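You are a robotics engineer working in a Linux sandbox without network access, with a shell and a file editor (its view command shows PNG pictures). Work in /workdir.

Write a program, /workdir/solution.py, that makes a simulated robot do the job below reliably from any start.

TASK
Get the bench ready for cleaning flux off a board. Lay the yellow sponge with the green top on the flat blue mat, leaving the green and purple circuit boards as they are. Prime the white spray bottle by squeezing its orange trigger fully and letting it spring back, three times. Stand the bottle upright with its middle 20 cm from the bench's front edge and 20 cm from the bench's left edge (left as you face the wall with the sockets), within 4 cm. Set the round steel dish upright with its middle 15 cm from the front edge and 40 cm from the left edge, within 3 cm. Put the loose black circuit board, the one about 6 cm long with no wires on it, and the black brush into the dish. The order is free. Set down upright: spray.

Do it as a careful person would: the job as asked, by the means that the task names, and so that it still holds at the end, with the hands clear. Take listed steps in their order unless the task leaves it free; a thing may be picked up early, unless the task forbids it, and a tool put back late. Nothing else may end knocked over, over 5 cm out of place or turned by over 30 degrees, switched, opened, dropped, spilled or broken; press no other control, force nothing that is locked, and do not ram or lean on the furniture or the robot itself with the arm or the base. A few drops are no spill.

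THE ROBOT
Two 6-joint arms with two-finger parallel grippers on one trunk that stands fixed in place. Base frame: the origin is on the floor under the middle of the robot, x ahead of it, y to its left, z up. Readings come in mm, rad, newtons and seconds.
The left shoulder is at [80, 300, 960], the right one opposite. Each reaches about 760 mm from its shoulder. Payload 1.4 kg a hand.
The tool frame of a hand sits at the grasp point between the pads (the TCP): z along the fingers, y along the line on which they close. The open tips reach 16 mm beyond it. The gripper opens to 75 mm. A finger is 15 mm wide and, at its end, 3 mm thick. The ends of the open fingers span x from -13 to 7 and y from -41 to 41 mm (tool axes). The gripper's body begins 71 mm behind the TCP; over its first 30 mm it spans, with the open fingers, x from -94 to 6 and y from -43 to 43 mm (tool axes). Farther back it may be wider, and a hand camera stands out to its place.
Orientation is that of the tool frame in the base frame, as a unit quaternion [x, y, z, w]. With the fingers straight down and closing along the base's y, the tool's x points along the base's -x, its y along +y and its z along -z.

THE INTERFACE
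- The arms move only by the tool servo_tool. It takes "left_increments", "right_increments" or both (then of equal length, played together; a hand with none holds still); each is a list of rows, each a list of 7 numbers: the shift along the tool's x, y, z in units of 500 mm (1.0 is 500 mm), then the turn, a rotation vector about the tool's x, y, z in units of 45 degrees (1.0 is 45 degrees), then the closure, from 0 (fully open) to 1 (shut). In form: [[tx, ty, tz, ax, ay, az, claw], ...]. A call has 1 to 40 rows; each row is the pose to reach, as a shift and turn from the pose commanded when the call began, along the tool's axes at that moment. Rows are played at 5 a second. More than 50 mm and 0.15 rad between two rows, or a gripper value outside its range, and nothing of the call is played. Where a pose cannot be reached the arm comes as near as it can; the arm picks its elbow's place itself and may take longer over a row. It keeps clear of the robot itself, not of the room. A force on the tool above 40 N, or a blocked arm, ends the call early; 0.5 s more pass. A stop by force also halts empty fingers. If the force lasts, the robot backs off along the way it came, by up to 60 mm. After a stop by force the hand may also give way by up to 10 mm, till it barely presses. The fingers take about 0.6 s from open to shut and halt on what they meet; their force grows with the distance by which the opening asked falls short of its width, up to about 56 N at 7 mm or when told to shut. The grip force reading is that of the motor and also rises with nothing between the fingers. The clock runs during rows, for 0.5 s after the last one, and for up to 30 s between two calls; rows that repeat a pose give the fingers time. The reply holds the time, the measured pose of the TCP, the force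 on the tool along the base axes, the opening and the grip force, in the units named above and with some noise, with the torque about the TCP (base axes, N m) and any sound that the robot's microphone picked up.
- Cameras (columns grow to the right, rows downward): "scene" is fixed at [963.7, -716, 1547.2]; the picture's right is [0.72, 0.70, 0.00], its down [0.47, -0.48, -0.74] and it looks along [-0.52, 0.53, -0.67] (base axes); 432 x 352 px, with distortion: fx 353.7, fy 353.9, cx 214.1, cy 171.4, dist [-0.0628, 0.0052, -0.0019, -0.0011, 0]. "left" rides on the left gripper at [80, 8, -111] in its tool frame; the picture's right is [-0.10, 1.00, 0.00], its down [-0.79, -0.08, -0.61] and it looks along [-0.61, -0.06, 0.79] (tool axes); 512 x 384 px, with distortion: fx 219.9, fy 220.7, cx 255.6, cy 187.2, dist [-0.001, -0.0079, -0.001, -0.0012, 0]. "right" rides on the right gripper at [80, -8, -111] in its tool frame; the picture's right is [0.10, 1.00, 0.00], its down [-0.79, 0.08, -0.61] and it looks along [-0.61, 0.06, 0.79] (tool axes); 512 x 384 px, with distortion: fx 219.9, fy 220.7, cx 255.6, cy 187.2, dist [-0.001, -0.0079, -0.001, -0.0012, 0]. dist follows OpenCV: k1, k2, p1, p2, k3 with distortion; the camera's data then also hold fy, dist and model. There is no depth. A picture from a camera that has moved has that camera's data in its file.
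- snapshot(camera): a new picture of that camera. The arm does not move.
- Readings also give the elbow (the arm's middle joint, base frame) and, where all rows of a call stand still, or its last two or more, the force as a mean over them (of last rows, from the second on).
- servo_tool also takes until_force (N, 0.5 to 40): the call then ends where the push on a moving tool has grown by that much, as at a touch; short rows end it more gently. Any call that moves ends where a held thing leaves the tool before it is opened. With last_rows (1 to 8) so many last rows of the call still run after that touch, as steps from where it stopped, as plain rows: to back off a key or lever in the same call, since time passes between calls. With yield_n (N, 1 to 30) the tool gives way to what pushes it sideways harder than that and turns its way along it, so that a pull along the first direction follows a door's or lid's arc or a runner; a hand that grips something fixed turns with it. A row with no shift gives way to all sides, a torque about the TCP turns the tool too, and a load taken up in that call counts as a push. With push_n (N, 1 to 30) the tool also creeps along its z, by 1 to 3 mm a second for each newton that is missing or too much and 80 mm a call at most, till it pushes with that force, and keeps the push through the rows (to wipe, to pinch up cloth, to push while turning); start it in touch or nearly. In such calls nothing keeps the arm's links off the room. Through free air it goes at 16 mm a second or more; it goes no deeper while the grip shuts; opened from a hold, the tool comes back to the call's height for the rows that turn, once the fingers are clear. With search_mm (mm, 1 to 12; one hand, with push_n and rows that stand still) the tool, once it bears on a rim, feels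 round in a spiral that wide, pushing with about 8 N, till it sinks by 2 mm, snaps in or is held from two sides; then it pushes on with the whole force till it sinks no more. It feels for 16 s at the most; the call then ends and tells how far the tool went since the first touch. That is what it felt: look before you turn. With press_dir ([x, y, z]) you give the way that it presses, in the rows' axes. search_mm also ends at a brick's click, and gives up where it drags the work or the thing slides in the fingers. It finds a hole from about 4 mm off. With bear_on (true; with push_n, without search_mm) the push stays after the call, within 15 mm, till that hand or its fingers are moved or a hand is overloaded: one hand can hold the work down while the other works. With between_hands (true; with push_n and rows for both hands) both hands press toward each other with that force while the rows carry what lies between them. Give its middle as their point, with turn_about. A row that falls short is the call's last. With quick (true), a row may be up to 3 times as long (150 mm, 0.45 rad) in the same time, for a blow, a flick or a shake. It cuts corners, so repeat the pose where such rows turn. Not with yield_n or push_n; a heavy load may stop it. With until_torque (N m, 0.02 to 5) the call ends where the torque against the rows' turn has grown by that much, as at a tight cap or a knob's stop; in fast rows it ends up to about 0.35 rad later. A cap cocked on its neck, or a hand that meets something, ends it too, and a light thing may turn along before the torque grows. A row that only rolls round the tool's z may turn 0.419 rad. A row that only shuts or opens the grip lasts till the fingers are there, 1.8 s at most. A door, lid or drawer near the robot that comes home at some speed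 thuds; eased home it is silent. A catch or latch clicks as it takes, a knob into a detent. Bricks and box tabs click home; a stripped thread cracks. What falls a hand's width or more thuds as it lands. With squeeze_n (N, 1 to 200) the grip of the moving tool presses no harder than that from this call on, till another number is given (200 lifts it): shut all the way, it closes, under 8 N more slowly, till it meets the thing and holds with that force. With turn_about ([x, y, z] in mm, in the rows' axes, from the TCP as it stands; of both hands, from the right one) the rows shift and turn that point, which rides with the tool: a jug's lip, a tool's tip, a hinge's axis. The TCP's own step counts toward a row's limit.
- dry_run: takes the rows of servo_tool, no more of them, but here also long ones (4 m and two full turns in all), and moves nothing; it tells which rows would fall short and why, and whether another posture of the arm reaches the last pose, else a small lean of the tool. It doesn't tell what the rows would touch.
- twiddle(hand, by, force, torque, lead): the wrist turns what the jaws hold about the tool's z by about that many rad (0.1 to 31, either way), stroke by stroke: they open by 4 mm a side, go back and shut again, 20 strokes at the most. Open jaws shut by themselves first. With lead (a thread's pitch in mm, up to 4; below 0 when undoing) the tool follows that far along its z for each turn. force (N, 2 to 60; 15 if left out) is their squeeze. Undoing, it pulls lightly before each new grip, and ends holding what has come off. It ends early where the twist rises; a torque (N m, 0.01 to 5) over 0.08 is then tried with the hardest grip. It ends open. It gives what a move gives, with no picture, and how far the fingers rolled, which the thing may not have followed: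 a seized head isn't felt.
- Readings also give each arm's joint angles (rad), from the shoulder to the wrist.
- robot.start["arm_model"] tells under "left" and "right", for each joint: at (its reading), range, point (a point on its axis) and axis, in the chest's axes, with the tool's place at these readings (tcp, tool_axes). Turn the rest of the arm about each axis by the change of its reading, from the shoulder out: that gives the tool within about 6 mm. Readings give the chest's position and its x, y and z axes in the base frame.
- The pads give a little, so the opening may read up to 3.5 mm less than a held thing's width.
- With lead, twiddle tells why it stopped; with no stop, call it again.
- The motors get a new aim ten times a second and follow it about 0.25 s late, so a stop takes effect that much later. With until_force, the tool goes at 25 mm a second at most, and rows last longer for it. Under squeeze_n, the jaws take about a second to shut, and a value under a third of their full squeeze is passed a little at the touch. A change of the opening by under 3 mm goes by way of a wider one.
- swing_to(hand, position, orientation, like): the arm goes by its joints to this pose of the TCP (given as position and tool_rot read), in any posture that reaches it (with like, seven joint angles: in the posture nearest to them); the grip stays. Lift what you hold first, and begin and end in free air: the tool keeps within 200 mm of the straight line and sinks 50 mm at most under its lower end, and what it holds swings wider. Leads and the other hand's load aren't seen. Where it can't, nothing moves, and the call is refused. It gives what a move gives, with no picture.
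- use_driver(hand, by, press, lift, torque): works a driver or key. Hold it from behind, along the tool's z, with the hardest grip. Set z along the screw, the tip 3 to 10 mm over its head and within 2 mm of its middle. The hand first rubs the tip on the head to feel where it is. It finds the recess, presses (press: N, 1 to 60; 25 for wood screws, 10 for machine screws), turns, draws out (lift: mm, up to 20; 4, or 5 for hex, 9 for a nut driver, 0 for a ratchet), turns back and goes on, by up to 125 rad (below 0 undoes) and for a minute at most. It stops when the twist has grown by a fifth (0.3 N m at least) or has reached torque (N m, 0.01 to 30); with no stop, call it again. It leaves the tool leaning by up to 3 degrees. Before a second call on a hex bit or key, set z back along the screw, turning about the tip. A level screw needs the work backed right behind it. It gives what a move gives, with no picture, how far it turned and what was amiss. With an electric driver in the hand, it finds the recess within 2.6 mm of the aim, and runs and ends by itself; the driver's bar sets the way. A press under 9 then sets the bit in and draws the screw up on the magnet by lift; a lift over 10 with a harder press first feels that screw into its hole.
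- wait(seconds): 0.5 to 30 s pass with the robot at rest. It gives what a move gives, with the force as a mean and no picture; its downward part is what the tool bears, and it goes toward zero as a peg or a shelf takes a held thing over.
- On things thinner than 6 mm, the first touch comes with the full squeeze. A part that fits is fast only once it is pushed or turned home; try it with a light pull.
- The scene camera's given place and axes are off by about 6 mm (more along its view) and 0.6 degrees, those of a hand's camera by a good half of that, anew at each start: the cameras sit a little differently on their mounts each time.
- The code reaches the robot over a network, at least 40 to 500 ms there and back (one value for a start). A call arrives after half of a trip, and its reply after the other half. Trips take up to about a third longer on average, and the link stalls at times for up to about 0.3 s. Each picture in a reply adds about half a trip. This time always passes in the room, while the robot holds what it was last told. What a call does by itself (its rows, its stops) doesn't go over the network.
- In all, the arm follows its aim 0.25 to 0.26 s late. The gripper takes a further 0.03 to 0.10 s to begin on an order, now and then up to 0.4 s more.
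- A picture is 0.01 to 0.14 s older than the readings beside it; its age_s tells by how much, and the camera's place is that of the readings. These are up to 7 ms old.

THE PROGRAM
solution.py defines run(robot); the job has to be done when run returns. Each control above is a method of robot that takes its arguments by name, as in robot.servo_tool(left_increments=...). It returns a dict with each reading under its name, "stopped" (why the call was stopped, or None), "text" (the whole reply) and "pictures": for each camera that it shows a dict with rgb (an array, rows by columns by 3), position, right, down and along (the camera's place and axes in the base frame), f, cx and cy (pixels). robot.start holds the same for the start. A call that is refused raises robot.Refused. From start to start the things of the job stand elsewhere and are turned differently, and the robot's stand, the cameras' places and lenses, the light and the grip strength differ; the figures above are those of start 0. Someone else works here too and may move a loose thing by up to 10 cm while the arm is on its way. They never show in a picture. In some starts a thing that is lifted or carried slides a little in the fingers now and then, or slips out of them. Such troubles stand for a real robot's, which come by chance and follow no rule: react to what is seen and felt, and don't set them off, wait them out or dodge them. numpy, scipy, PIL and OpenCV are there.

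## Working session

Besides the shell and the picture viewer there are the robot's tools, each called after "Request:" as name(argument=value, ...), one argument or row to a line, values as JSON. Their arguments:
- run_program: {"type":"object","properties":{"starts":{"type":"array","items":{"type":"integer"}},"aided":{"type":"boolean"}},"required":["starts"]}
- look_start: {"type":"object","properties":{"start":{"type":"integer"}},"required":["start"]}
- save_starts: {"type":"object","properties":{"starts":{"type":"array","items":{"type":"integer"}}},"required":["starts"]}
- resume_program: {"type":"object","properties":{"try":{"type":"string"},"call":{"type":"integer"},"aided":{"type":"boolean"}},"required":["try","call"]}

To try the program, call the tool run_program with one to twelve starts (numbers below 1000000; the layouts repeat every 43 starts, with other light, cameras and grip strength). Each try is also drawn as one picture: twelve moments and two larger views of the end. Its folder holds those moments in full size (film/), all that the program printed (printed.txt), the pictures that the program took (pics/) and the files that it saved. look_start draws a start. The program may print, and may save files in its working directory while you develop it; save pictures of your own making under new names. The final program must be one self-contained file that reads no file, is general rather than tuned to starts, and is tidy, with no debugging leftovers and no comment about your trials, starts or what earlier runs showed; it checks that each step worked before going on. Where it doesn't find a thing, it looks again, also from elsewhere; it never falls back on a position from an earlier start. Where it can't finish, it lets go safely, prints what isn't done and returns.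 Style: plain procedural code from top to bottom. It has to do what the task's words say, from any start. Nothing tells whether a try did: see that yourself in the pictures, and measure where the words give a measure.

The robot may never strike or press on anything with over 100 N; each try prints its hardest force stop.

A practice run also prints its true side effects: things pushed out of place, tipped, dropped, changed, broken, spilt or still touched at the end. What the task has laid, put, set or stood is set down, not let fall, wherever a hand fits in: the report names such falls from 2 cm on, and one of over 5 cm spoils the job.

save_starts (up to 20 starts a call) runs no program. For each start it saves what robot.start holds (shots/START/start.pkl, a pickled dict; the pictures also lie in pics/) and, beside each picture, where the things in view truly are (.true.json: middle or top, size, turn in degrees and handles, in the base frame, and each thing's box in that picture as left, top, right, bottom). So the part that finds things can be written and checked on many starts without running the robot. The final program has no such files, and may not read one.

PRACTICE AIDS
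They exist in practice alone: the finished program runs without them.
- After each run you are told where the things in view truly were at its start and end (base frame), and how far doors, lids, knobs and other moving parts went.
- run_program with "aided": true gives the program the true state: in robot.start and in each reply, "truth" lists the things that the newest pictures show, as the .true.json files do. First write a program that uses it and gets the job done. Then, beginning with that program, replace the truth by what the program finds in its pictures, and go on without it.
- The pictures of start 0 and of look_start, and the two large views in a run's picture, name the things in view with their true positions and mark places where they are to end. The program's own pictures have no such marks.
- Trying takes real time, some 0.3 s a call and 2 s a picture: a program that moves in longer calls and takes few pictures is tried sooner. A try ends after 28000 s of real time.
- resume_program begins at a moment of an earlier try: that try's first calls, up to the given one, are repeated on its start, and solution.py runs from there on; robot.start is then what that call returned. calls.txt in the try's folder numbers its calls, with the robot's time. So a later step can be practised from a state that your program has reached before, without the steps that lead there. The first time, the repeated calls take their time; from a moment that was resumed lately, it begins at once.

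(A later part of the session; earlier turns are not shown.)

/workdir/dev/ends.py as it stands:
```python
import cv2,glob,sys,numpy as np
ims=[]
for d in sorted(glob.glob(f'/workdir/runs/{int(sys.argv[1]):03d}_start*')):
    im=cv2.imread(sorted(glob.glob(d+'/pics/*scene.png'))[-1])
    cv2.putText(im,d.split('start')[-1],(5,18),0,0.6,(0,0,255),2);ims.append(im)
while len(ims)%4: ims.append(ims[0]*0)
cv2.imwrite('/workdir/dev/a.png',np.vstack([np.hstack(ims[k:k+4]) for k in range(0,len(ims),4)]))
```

View /workdir/dev/a.png

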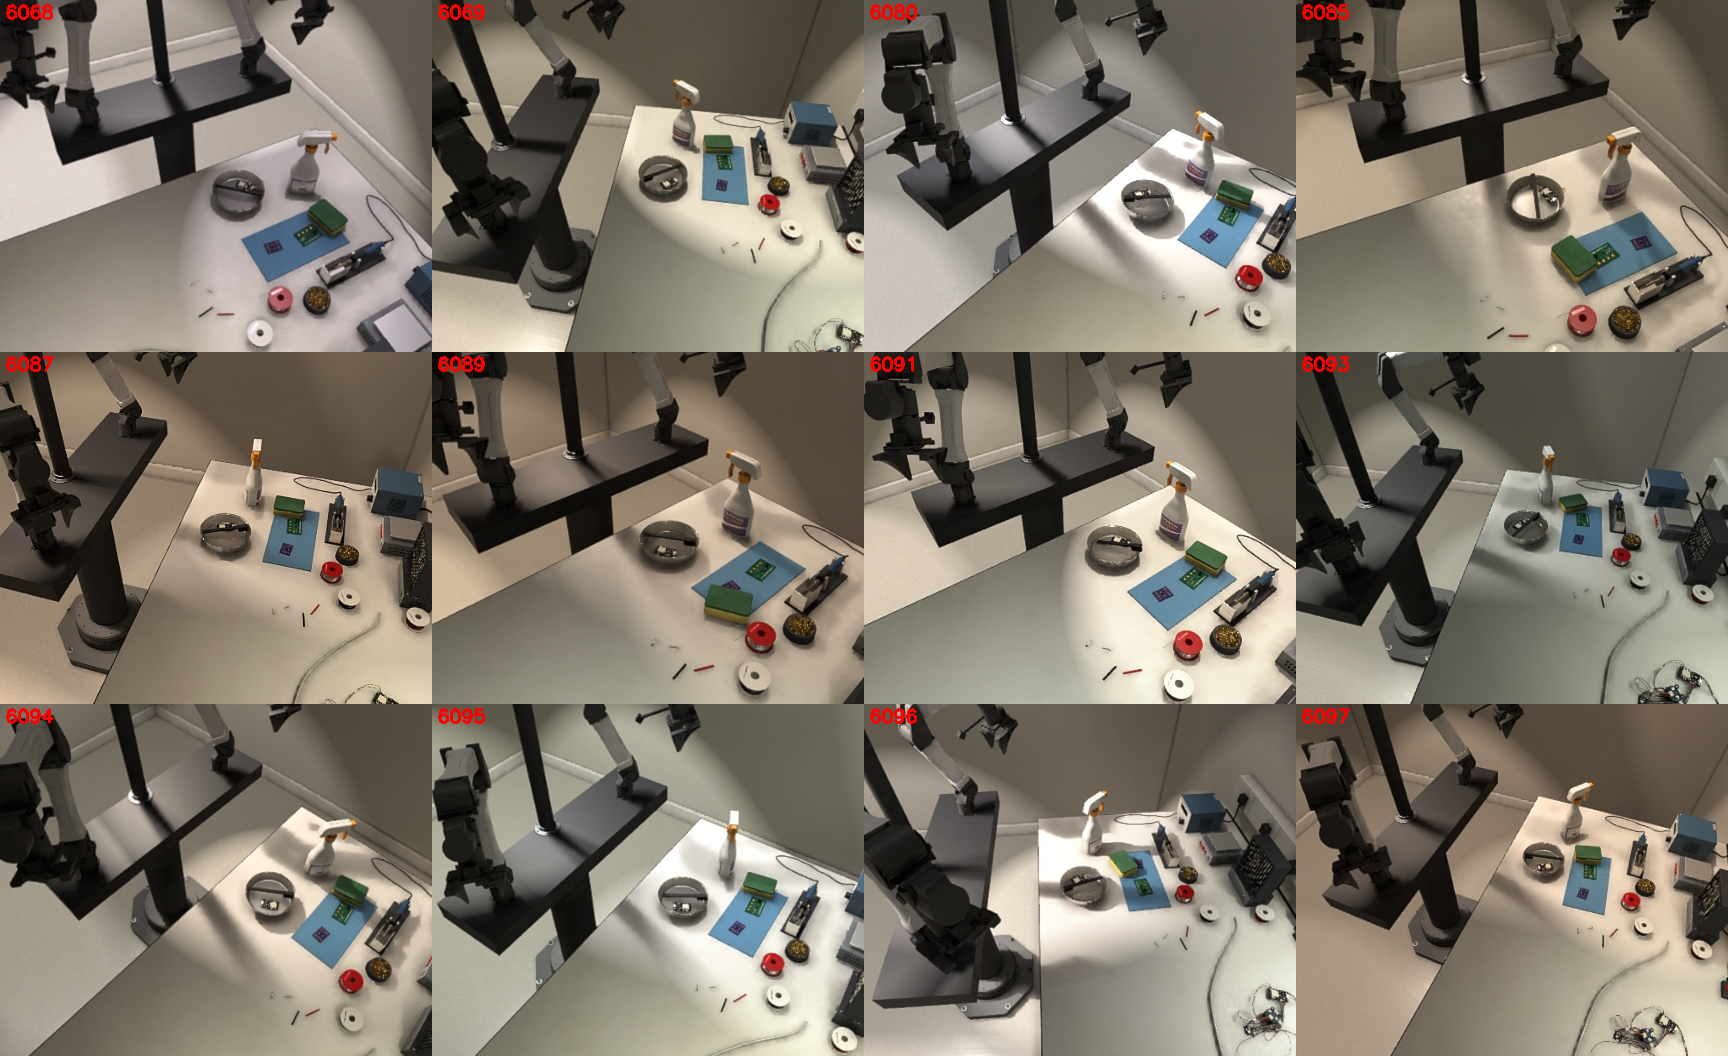

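Request:
run_program(
  starts=[6098,6099,6100,6101,6102,6103,6104,6105,6063,6065,6070,6073],
)

```text
start 6098: the program ran to its end; ended at 478 s after 227 calls; force stops 0; side effects: none; picture: runs/050_start6098/film.png
truly, at the start (base frame, mm): sponge middle [433.0, 176.0, 816.0]; blue heat-proof board middle [725.0, 80.0, 802.0], turned -90.0 degrees; flux remover spray middle [458.0, 300.0, 912.0], turned -45.0 degrees; flux remover spray trigger middle [436.0, 322.0, 980.0], turned to -0.0 degrees (shut 0.0, open 20.0); bench left corner top [550.0, 170.0, 800.0], turned -90.0 degrees; parts dish middle [492.0, -238.0, 821.0], turned 119.0 degrees; spare controller board middle [636.0, -216.0, 806.0], turned 3.0 degrees; flux brush middle [517.0, -430.0, 805.0], turned -47.0 degrees
truly, at the end (base frame, mm): sponge middle [703.0, 191.0, 820.0]; blue heat-proof board middle [725.0, 80.0, 802.0], turned -90.0 degrees; flux remover spray middle [573.0, 212.0, 912.0], turned -52.0 degrees; flux remover spray trigger middle [554.0, 236.0, 980.0], turned to -0.0 degrees (shut 0.0, open 20.0); bench left corner top [550.0, 170.0, 800.0], turned -90.0 degrees; parts dish middle [527.0, 10.0, 821.0], turned 132.0 degrees; spare controller board middle [545.0, -14.0, 820.0], turned 31.0 degrees; flux brush middle [527.0, 10.0, 838.0], turned 39.0 degrees
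truly, parts that move: flux remover spray trigger turns from 0 (shut) to 20 (open) degrees: -0 at the start, -0 to 20 on the way, -0 at the end; station heat dial turns from -80 (shut) to 80 (open) degrees: -80 at the start, -80 to -80 on the way, -80 at the end
All done.

start 6099: the program ran to its end; ended at 448 s after 216 calls; force stops 0; side effects: none; picture: runs/050_start6099/film.png
truly, at the start (base frame, mm): sponge middle [425.0, 192.0, 816.0]; blue heat-proof board middle [625.0, 80.0, 802.0], turned -90.0 degrees; flux remover spray middle [462.0, 326.0, 912.0], turned 41.0 degrees; flux remover spray trigger middle [439.0, 306.0, 980.0], turned to -0.0 degrees (shut 0.0, open 20.0); bench left corner top [450.0, 170.0, 800.0], turned -90.0 degrees; parts dish middle [351.0, -65.0, 821.0], turned 58.0 degrees; spare controller board middle [477.0, -214.0, 806.0], turned 80.0 degrees; flux brush middle [339.0, -306.0, 805.0], turned 14.0 degrees; M3 screw middle [615.0, -214.0, 803.0], turned -160.0 degrees; red shrink sleeve middle [720.0, -180.0, 802.0], turned -25.0 degrees; purple pasted board middle [615.0, 15.0, 806.0], turned -98.0 degrees; solder reel middle [750.0, -61.0, 814.0], turned -90.0 degrees; black wire spool middle [800.0, -135.0, 814.0], turned -65.0 degrees
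truly, at the end (base frame, mm): sponge middle [606.0, 190.0, 820.0]; blue heat-proof board middle [625.0, 80.0, 802.0], turned -90.0 degrees; flux remover spray middle [474.0, 199.0, 912.0], turned -36.0 degrees; flux remover spray trigger middle [449.0, 217.0, 980.0], turned to -0.0 degrees (shut 0.0, open 20.0); parts dish middle [435.0, 2.0, 821.0], turned 65.0 degrees; spare controller board middle [458.0, -18.0, 820.0], turned 40.0 degrees; flux brush middle [435.0, 3.0, 836.0], turned 39.0 degrees
truly, parts that move: flux remover spray trigger turns from 0 (shut) to 20 (open) degrees: -0 at the start, -0 to 20 on the way, -0 at the end; station power key slides from 0 (shut) to 2 (open) mm: -0 at the start, -0 to -0 on the way, -0 at the end; station heat dial turns from -80 (shut) to 80 (open) degrees: -80 at the start, -80 to -80 on the way, -80 at the end; fan rotor turns from 0 (shut) to 360 (open) degrees: -0 at the start, -0 to -0 on the way, -0 at the end
All done.

start 6100: the program ran to its end; ended at 482 s after 220 calls; force stops 0; side effects: none; picture: runs/050_start6100/film.png
truly, at the start (base frame, mm): sponge middle [444.0, 88.0, 816.0]; blue heat-proof board middle [675.0, 30.0, 802.0], turned -90.0 degrees; flux remover spray middle [431.0, 309.0, 912.0], turned -9.0 degrees; flux remover spray trigger middle [400.0, 314.0, 980.0], turned to -0.0 degrees (shut 0.0, open 20.0); bench left corner top [500.0, 120.0, 800.0], turned -90.0 degrees; parts dish middle [411.0, -125.0, 821.0], turned -46.0 degrees; spare controller board middle [569.0, -236.0, 806.0], turned 170.0 degrees; flux brush middle [381.0, -381.0, 805.0], turned 36.0 degrees; M3 screw middle [665.0, -264.0, 803.0], turned -160.0 degrees; black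 shrink sleeve middle [745.0, -270.0, 802.0], turned 10.0 degrees; purple pasted board middle [665.0, -35.0, 806.0], turned -98.0 degrees; red shrink sleeve middle [770.0, -230.0, 802.0], turned -25.0 degrees
truly, at the end (base frame, mm): sponge middle [656.0, 140.0, 820.0]; blue heat-proof board middle [675.0, 30.0, 802.0], turned -90.0 degrees; flux remover spray middle [532.0, 149.0, 912.0], turned 34.0 degrees; flux remover spray trigger middle [507.0, 132.0, 980.0], turned to -0.0 degrees (shut 0.0, open 20.0); bench left corner top [500.0, 120.0, 800.0], turned -90.0 degrees; parts dish middle [479.0, -39.0, 821.0], turned -29.0 degrees; spare controller board middle [468.0, -10.0, 820.0], turned -150.0 degrees; flux brush middle [479.0, -37.0, 837.0], turned 20.0 degrees
truly, parts that move: flux remover spray trigger turns from 0 (shut) to 20 (open) degrees: -0 at the start, -0 to 20 on the way, -0 at the end; hot plate power key slides from 0 (shut) to 2 (open) mm: -0 at the start, -0 to -0 on the way, -0 at the end; station heat dial turns from -80 (shut) to 80 (open) degrees: -80 at the start, -80 to -80 on the way, -80 at the end
All done.

start 6101: the program ran to its end; ended at 499 s after 227 calls; force stops 0; side effects: none; picture: runs/050_start6101/film.png
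truly, at the start (base frame, mm): sponge middle [531.0, 154.0, 816.0]; blue heat-proof board middle [675.0, 80.0, 802.0], turned -90.0 degrees; flux remover spray middle [519.0, 318.0, 912.0], turned 14.0 degrees; flux remover spray trigger middle [489.0, 311.0, 980.0], turned to -0.0 degrees (shut 0.0, open 20.0); bench left corner top [500.0, 170.0, 800.0], turned -90.0 degrees; parts dish middle [430.0, -128.0, 821.0], turned 165.0 degrees; spare controller board middle [572.0, -167.0, 806.0], turned 3.0 degrees; flux brush middle [549.0, -292.0, 805.0], turned -170.0 degrees
truly, at the end (base frame, mm): sponge middle [700.0, -36.0, 820.0]; blue heat-proof board middle [675.0, 80.0, 802.0], turned -90.0 degrees; flux remover spray middle [519.0, 201.0, 912.0], turned 9.0 degrees; flux remover spray trigger middle [489.0, 196.0, 980.0], turned to -0.0 degrees (shut 0.0, open 20.0); bench left corner top [500.0, 170.0, 800.0], turned -90.0 degrees; parts dish middle [484.0, 13.0, 821.0], turned 174.0 degrees; spare controller board middle [504.0, -12.0, 820.0], turned 30.0 degrees; flux brush middle [484.0, 12.0, 838.0], turned -150.0 degrees
truly, parts that move: flux remover spray trigger turns from 0 (shut) to 20 (open) degrees: -0 at the start, -0 to 20 on the way, -0 at the end; station heat dial turns from -80 (shut) to 80 (open) degrees: -80 at the start, -80 to -80 on the way, -80 at the end; station power key slides from 0 (shut) to 2 (open) mm: -0 at the start, -0 to -0 on the way, -0 at the end
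All done.

start 6102: the program ran to its end; ended at 582 s after 250 calls; force stops 0; side effects: none; picture: runs/050_start6102/film.png
truly, at the start (base frame, mm): sponge middle [502.0, 72.0, 816.0]; blue heat-proof board middle [675.0, 30.0, 802.0], turned -90.0 degrees; flux remover spray middle [535.0, 231.0, 912.0], turned -33.0 degrees; flux remover spray trigger middle [509.0, 248.0, 980.0], turned to -0.0 degrees (shut 0.0, open 20.0); bench left corner top [500.0, 120.0, 800.0], turned -90.0 degrees; parts dish middle [467.0, -135.0, 821.0], turned 161.0 degrees; spare controller board middle [601.0, -384.0, 806.0], turned -170.0 degrees; flux brush middle [513.0, -545.0, 805.0], turned 70.0 degrees
truly, at the end (base frame, mm): sponge middle [650.0, 144.0, 820.0]; blue heat-proof board middle [675.0, 30.0, 802.0], turned -90.0 degrees; flux remover spray middle [523.0, 148.0, 912.0], turned 19.0 degrees; flux remover spray trigger middle [494.0, 138.0, 980.0], turned to -0.0 degrees (shut 0.0, open 20.0); bench left corner top [500.0, 120.0, 800.0], turned -90.0 degrees; parts dish middle [471.0, -49.0, 821.0], turned 158.0 degrees; spare controller board middle [485.0, -77.0, 820.0], turned -151.0 degrees; flux brush middle [472.0, -49.0, 836.0], turned -151.0 degrees
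truly, parts that move: flux remover spray trigger turns from 0 (shut) to 20 (open) degrees: -0 at the start, -0 to 20 on the way, -0 at the end; station heat dial turns from -80 (shut) to 80 (open) degrees: -80 at the start, -80 to -80 on the way, -80 at the end; station power key slides from 0 (shut) to 2 (open) mm: -0 at the start, -0 to -0 on the way, -0 at the end
All done.

start 6103: the program ran to its end; ended at 434 s after 207 calls; force stops 0; side effects: none; picture: runs/050_start6103/film.png
truly, at the start (base frame, mm): sponge middle [370.0, 205.0, 816.0]; blue heat-proof board middle [675.0, 130.0, 802.0], turned -90.0 degrees; flux remover spray middle [525.0, 297.0, 912.0], turned -119.0 degrees; flux remover spray trigger middle [540.0, 324.0, 980.0], turned to -0.0 degrees (shut 0.0, open 20.0); bench left corner top [500.0, 220.0, 800.0], turned -90.0 degrees; parts dish middle [430.0, -136.0, 821.0], turned -167.0 degrees; spare controller board middle [636.0, -47.0, 806.0], turned -99.0 degrees; flux brush middle [408.0, -307.0, 805.0], turned -25.0 degrees; black shrink sleeve middle [745.0, -170.0, 802.0], turned 10.0 degrees; red shrink sleeve middle [770.0, -130.0, 802.0], turned -25.0 degrees
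truly, at the end (base frame, mm): sponge middle [649.0, 237.0, 820.0]; blue heat-proof board middle [675.0, 130.0, 802.0], turned -90.0 degrees; flux remover spray middle [529.0, 250.0, 912.0], turned -130.0 degrees; flux remover spray trigger middle [549.0, 273.0, 980.0], turned to -0.0 degrees (shut 0.0, open 20.0); bench left corner top [500.0, 220.0, 800.0], turned -90.0 degrees; parts dish middle [488.0, 58.0, 821.0], turned -162.0 degrees; spare controller board middle [469.0, 83.0, 820.0], turned -140.0 degrees; flux brush middle [487.0, 57.0, 837.0], turned 40.0 degrees
truly, parts that move: flux remover spray trigger turns from 0 (shut) to 20 (open) degrees: -0 at the start, -0 to 20 on the way, -0 at the end; station heat dial turns from -80 (shut) to 80 (open) degrees: -80 at the start, -80 to -80 on the way, -80 at the end; station power key slides from 0 (shut) to 2 (open) mm: -0 at the start, -0 to -0 on the way, -0 at the end; hot plate power key slides from 0 (shut) to 2 (open) mm: -0 at the start, -0 to -0 on the way, -0 at the end
All done.

start 6104: the program ran to its end; ended at 537 s after 264 calls; force stops 0; side effects: none; picture: runs/050_start6104/film.png
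truly, at the start (base frame, mm): sponge middle [391.0, 281.0, 816.0]; blue heat-proof board middle [675.0, 230.0, 802.0], turned -90.0 degrees; flux remover spray middle [384.0, 470.0, 912.0], turned 102.0 degrees; flux remover spray trigger middle [390.0, 440.0, 980.0], turned to -0.0 degrees (shut 0.0, open 20.0); bench left corner top [500.0, 320.0, 800.0], turned -90.0 degrees; parts dish middle [460.0, 28.0, 821.0], turned 158.0 degrees; spare controller board middle [584.0, -188.0, 806.0], turned -80.0 degrees; flux brush middle [588.0, -297.0, 805.0], turned -106.0 degrees; clear balance plug middle [766.0, -474.0, 848.0], turned -151.0 degrees; LED strip offcut middle [744.0, -512.0, 804.0]; black sleeved pack cable middle [754.0, -512.0, 834.0]; green power board middle [675.0, 270.0, 809.0], turned -84.0 degrees; purple pasted board middle [665.0, 165.0, 806.0], turned -98.0 degrees; motor driver board middle [836.0, -323.0, 804.0], turned -12.0 degrees; purple battery pack middle [769.0, -545.0, 843.0], turned -88.0 degrees; axle carrier middle [776.0, -543.0, 823.0], turned -89.0 degrees
truly, at the end (base frame, mm): sponge middle [657.0, 335.0, 820.0]; blue heat-proof board middle [675.0, 230.0, 802.0], turned -90.0 degrees; flux remover spray middle [519.0, 349.0, 912.0], turned -20.0 degrees; flux remover spray trigger middle [490.0, 359.0, 980.0], turned to -0.0 degrees (shut 0.0, open 20.0); bench left corner top [500.0, 320.0, 800.0], turned -90.0 degrees; parts dish middle [486.0, 153.0, 821.0], turned 161.0 degrees; spare controller board middle [457.0, 153.0, 820.0], turned -82.0 degrees; flux brush middle [488.0, 153.0, 837.0], turned -93.0 degrees
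truly, parts that move: flux remover spray trigger turns from 0 (shut) to 20 (open) degrees: -0 at the start, -0 to 20 on the way, -0 at the end; hot plate power key slides from 0 (shut) to 2 (open) mm: -0 at the start, -0 to -0 on the way, -0 at the end; station heat dial turns from -80 (shut) to 80 (open) degrees: -80 at the start, -80 to -80 on the way, -80 at the end; station power key slides from 0 (shut) to 2 (open) mm: -0 at the start, -0 to -0 on the way, -0 at the end
All done.

start 6105: the program ran to its end; ended at 574 s after 235 calls; force stops 0; side effects: none; picture: runs/050_start6105/film.png
truly, at the start (base frame, mm): sponge middle [424.0, 9.0, 816.0]; blue heat-proof board middle [625.0, -20.0, 802.0], turned -90.0 degrees; flux remover spray middle [414.0, 191.0, 912.0], turned -25.0 degrees; flux remover spray trigger middle [386.0, 204.0, 980.0], turned to -0.0 degrees (shut 0.0, open 20.0); bench left corner top [450.0, 70.0, 800.0], turned -90.0 degrees; parts dish middle [436.0, -169.0, 821.0], turned 147.0 degrees; spare controller board middle [543.0, -358.0, 806.0], turned 95.0 degrees; flux brush middle [325.0, -456.0, 805.0], turned 68.0 degrees; purple pasted board middle [615.0, -85.0, 806.0], turned -98.0 degrees
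truly, at the end (base frame, mm): sponge middle [604.0, 92.0, 820.0]; blue heat-proof board middle [625.0, -20.0, 802.0], turned -90.0 degrees; flux remover spray middle [459.0, 92.0, 912.0], turned 25.0 degrees; flux remover spray trigger middle [432.0, 79.0, 980.0], turned to -0.0 degrees (shut 0.0, open 20.0); bench left corner top [450.0, 70.0, 800.0], turned -90.0 degrees; parts dish middle [423.0, -99.0, 821.0], turned 141.0 degrees; spare controller board middle [410.0, -70.0, 820.0], turned 29.0 degrees; flux brush middle [437.0, -92.0, 833.0], turned 29.0 degrees
truly, parts that move: flux remover spray trigger turns from 0 (shut) to 20 (open) degrees: -0 at the start, -0 to 20 on the way, -0 at the end; station heat dial turns from -80 (shut) to 80 (open) degrees: -80 at the start, -80 to -80 on the way, -80 at the end; station power key slides from 0 (shut) to 2 (open) mm: -0 at the start, -0 to -0 on the way, -0 at the end; hot plate power key slides from 0 (shut) to 2 (open) mm: -0 at the start, -0 to -0 on the way, -0 at the end
All done.

start 6063: the program ran to its end; ended at 432 s after 209 calls; force stops 0; side effects: none; picture: runs/050_start6063/film.png
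truly, at the start (base frame, mm): sponge middle [513.0, 57.0, 816.0]; blue heat-proof board middle [725.0, -20.0, 802.0], turned -90.0 degrees; flux remover spray middle [636.0, 261.0, 912.0], turned -128.0 degrees; flux remover spray trigger middle [655.0, 285.0, 980.0], turned to -0.0 degrees (shut 0.0, open 20.0); bench left corner top [550.0, 70.0, 800.0], turned -90.0 degrees; parts dish middle [473.0, -199.0, 821.0], turned 140.0 degrees; spare controller board middle [611.0, -364.0, 806.0], turned -51.0 degrees; flux brush middle [524.0, -516.0, 805.0], turned -134.0 degrees
truly, at the end (base frame, mm): sponge middle [693.0, 89.0, 820.0]; blue heat-proof board middle [725.0, -20.0, 802.0], turned -90.0 degrees; flux remover spray middle [574.0, 100.0, 912.0], turned -140.0 degrees; flux remover spray trigger middle [597.0, 119.0, 980.0], turned to -0.0 degrees (shut 0.0, open 20.0); bench left corner top [550.0, 70.0, 800.0], turned -90.0 degrees; parts dish middle [536.0, -87.0, 821.0], turned 146.0 degrees; spare controller board middle [530.0, -56.0, 820.0], turned 20.0 degrees; flux brush middle [547.0, -81.0, 832.0], turned -150.0 degrees
truly, parts that move: flux remover spray trigger turns from 0 (shut) to 20 (open) degrees: -0 at the start, -0 to 20 on the way, -0 at the end; station heat dial turns from -80 (shut) to 80 (open) degrees: -80 at the start, -80 to -80 on the way, -80 at the end; station power key slides from 0 (shut) to 2 (open) mm: -0 at the start, -0 to -0 on the way, -0 at the end
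All done.

start 6065: the program ran to its end; ended at 445 s after 207 calls; force stops 0; side effects: none; picture: runs/050_start6065/film.png
truly, at the start (base frame, mm): sponge middle [525.0, 63.0, 816.0]; blue heat-proof board middle [675.0, -20.0, 802.0], turned -90.0 degrees; flux remover spray middle [425.0, 209.0, 912.0], turned -1.0 degrees; flux remover spray trigger middle [394.0, 210.0, 980.0], turned to -0.0 degrees (shut 0.0, open 20.0); bench left corner top [500.0, 70.0, 800.0], turned -90.0 degrees; parts dish middle [459.0, -210.0, 821.0], turned 130.0 degrees; spare controller board middle [633.0, -193.0, 806.0], turned -21.0 degrees; flux brush middle [498.0, -402.0, 805.0], turned 15.0 degrees; purple pasted board middle [665.0, -85.0, 806.0], turned -98.0 degrees
truly, at the end (base frame, mm): sponge middle [653.0, 88.0, 820.0]; blue heat-proof board middle [675.0, -20.0, 802.0], turned -90.0 degrees; flux remover spray middle [519.0, 100.0, 912.0], turned 8.0 degrees; flux remover spray trigger middle [488.0, 96.0, 980.0], turned to -0.0 degrees (shut 0.0, open 20.0); bench left corner top [500.0, 70.0, 800.0], turned -90.0 degrees; parts dish middle [475.0, -102.0, 821.0], turned 126.0 degrees; spare controller board middle [467.0, -71.0, 820.0], turned 20.0 degrees; flux brush middle [476.0, -101.0, 837.0], turned 19.0 degrees
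truly, parts that move: flux remover spray trigger turns from 0 (shut) to 20 (open) degrees: -0 at the start, -0 to 20 on the way, -0 at the end; station heat dial turns from -80 (shut) to 80 (open) degrees: -80 at the start, -80 to -80 on the way, -80 at the end; station power key slides from 0 (shut) to 2 (open) mm: -0 at the start, -0 to -0 on the way, -0 at the end
All done.

start 6070: the program ran to its end; ended at 537 s after 250 calls; force stops 0; side effects: none; picture: runs/050_start6070/film.png
truly, at the start (base frame, mm): sponge middle [445.0, 123.0, 816.0]; blue heat-proof board middle [675.0, 80.0, 802.0], turned -90.0 degrees; flux remover spray middle [441.0, 285.0, 912.0], turned 100.0 degrees; flux remover spray trigger middle [447.0, 254.0, 980.0], turned to -0.0 degrees (shut 0.0, open 20.0); bench left corner top [500.0, 170.0, 800.0], turned -90.0 degrees; parts dish middle [413.0, -163.0, 821.0], turned -1.0 degrees; spare controller board middle [566.0, -312.0, 806.0], turned 72.0 degrees; flux brush middle [475.0, -411.0, 805.0], turned 85.0 degrees
truly, at the end (base frame, mm): sponge middle [657.0, 191.0, 820.0]; blue heat-proof board middle [675.0, 80.0, 802.0], turned -90.0 degrees; flux remover spray middle [527.0, 196.0, 912.0], turned -122.0 degrees; flux remover spray trigger middle [543.0, 222.0, 980.0], turned to -0.0 degrees (shut 0.0, open 20.0); bench left corner top [500.0, 170.0, 800.0], turned -90.0 degrees; parts dish middle [483.0, 10.0, 821.0], turned 3.0 degrees; spare controller board middle [465.0, 38.0, 820.0], turned 40.0 degrees; flux brush middle [484.0, 10.0, 839.0], turned 38.0 degrees
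truly, parts that move: flux remover spray trigger turns from 0 (shut) to 20 (open) degrees: -0 at the start, -0 to 20 on the way, -0 at the end; station heat dial turns from -80 (shut) to 80 (open) degrees: -80 at the start, -80 to -80 on the way, -80 at the end; station power key slides from 0 (shut) to 2 (open) mm: -0 at the start, -0 to -0 on the way, -0 at the end
All done.

start 6073: the program ran to its end; ended at 443 s after 225 calls; force stops 0; side effects: none; picture: runs/050_start6073/film.png
truly, at the start (base frame, mm): sponge middle [434.0, -45.0, 816.0]; blue heat-proof board middle [625.0, -20.0, 802.0], turned -90.0 degrees; flux remover spray middle [399.0, 166.0, 912.0], turned -19.0 degrees; flux remover spray trigger middle [370.0, 175.0, 980.0], turned to -0.0 degrees (shut 0.0, open 20.0); bench left corner top [450.0, 70.0, 800.0], turned -90.0 degrees; parts dish middle [364.0, -241.0, 821.0], turned -75.0 degrees; spare controller board middle [553.0, -326.0, 806.0], turned 129.0 degrees; flux brush middle [504.0, -324.0, 805.0], turned -92.0 degrees; iron cord middle [705.0, 252.0, 806.0]; green power board middle [625.0, 20.0, 809.0], turned -84.0 degrees; soldering iron middle [750.0, 74.0, 840.0], turned -90.0 degrees; iron stand middle [750.0, 70.0, 825.0], turned -90.0 degrees; purple pasted board middle [615.0, -85.0, 806.0], turned -98.0 degrees
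truly, at the end (base frame, mm): sponge middle [598.0, 88.0, 820.0]; blue heat-proof board middle [625.0, -20.0, 802.0], turned -90.0 degrees; flux remover spray middle [470.0, 90.0, 912.0], turned 27.0 degrees; flux remover spray trigger middle [443.0, 77.0, 980.0], turned to -0.0 degrees (shut 0.0, open 20.0); bench left corner top [450.0, 70.0, 800.0], turned -90.0 degrees; parts dish middle [429.0, -93.0, 821.0], turned -67.0 degrees; spare controller board middle [448.0, -119.0, 820.0], turned -151.0 degrees; flux brush middle [429.0, -94.0, 838.0], turned -141.0 degrees
truly, parts that move: flux remover spray trigger turns from 0 (shut) to 20 (open) degrees: -0 at the start, -0 to 20 on the way, -0 at the end; station heat dial turns from -80 (shut) to 80 (open) degrees: -80 at the start, -80 to -80 on the way, -80 at the end; station power key slides from 0 (shut) to 2 (open) mm: -0 at the start, -0 to -0 on the way, -0 at the end
All done.
```

```bash
cd /workdir; cmp solution.py dev/solution_v3.py && echo same; python3 dev/ends.py 50; ls runs/050_start6104; sed -n '1,3p;100,104p' runs/050_start6104/calls.txt | cut -c1-220; echo; echo "known slip, for comparison:"; grep -iE 'left the tool|stopped|thud' runs/047_start5487/calls.txt | cut -c1-200; echo "final version:"; grep -iE 'left the tool|stopped|thud|blocked|refus' runs/04[89]_*/calls.txt runs/050_*/calls.txt | cut -c1-200; echo "pattern check:"; grep -cE 'report|debug|truth|open\(|pickle' solution.py
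```

```text
same
calls.txt
film
film.png
pics
printed.txt
solution.py
1 4.0 s servo_tool
2 6.6 s servo_tool
3 6.7 s snapshot
100 217.8 s servo_tool
101 219.8 s servo_tool
102 220.9 s servo_tool
103 222.1 s servo_tool
104 223.1 s servo_tool

known slip, for comparison:
final version:
pattern check:
0
```

View /workdir/dev/a.png

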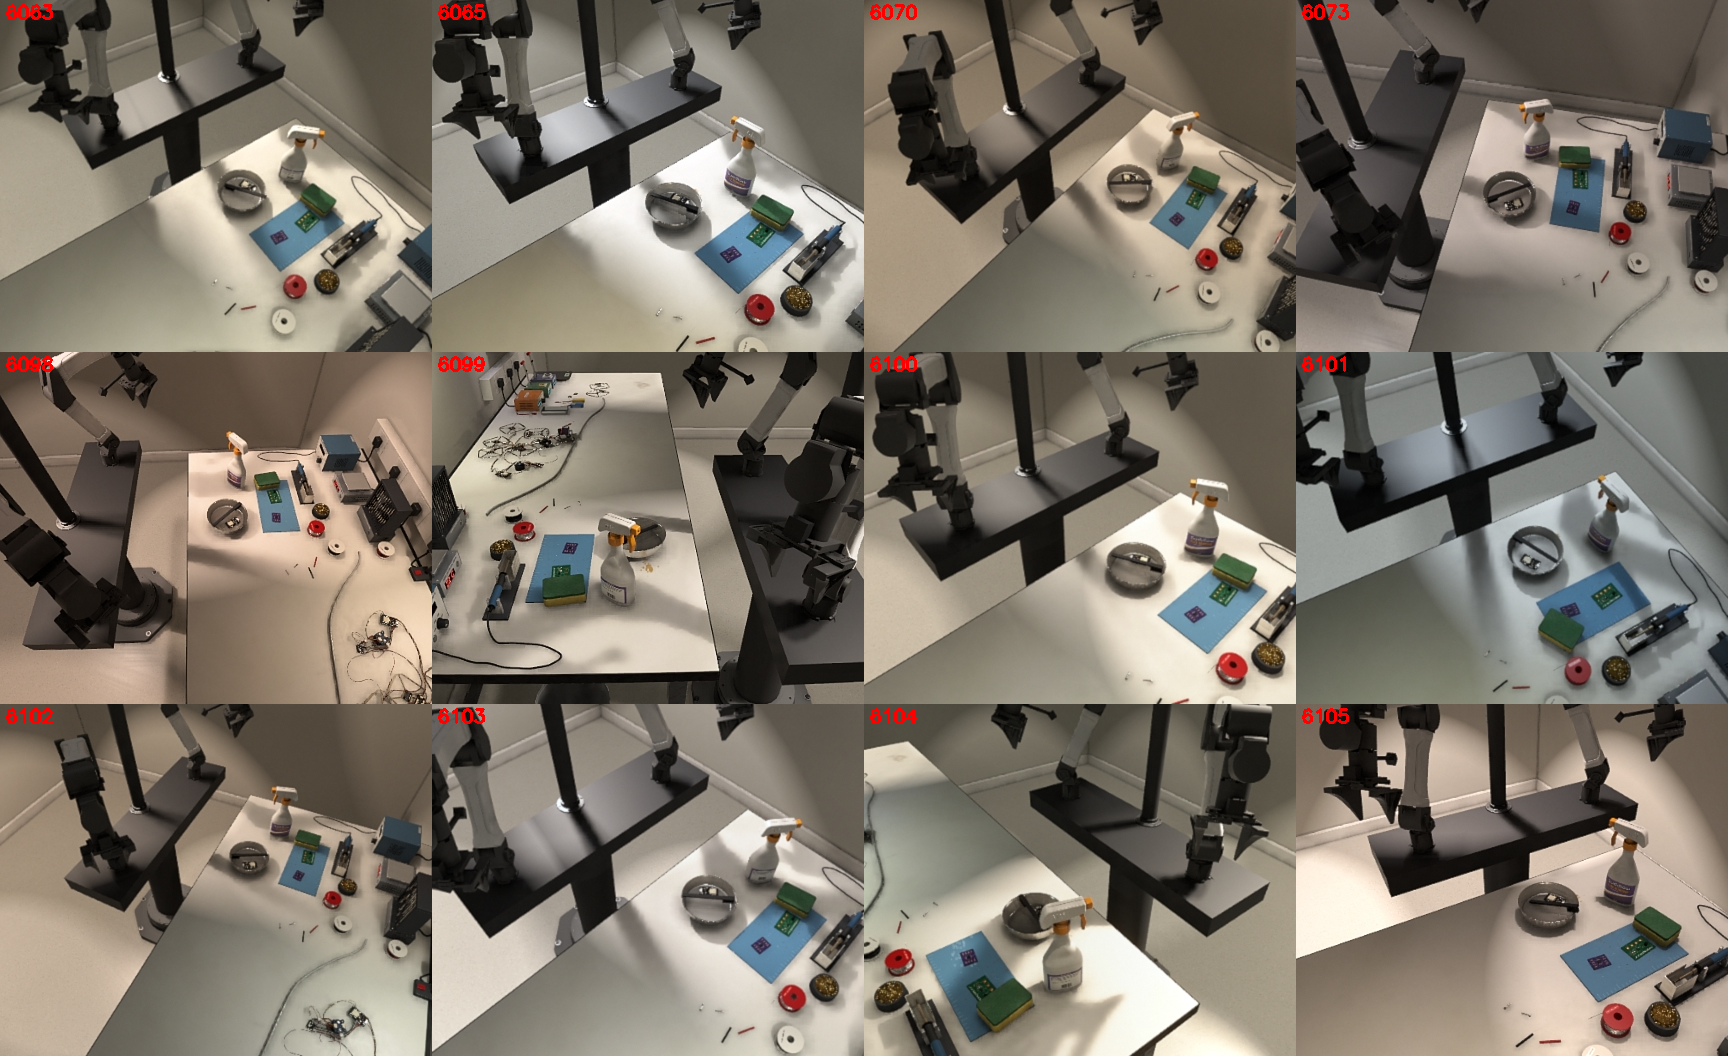

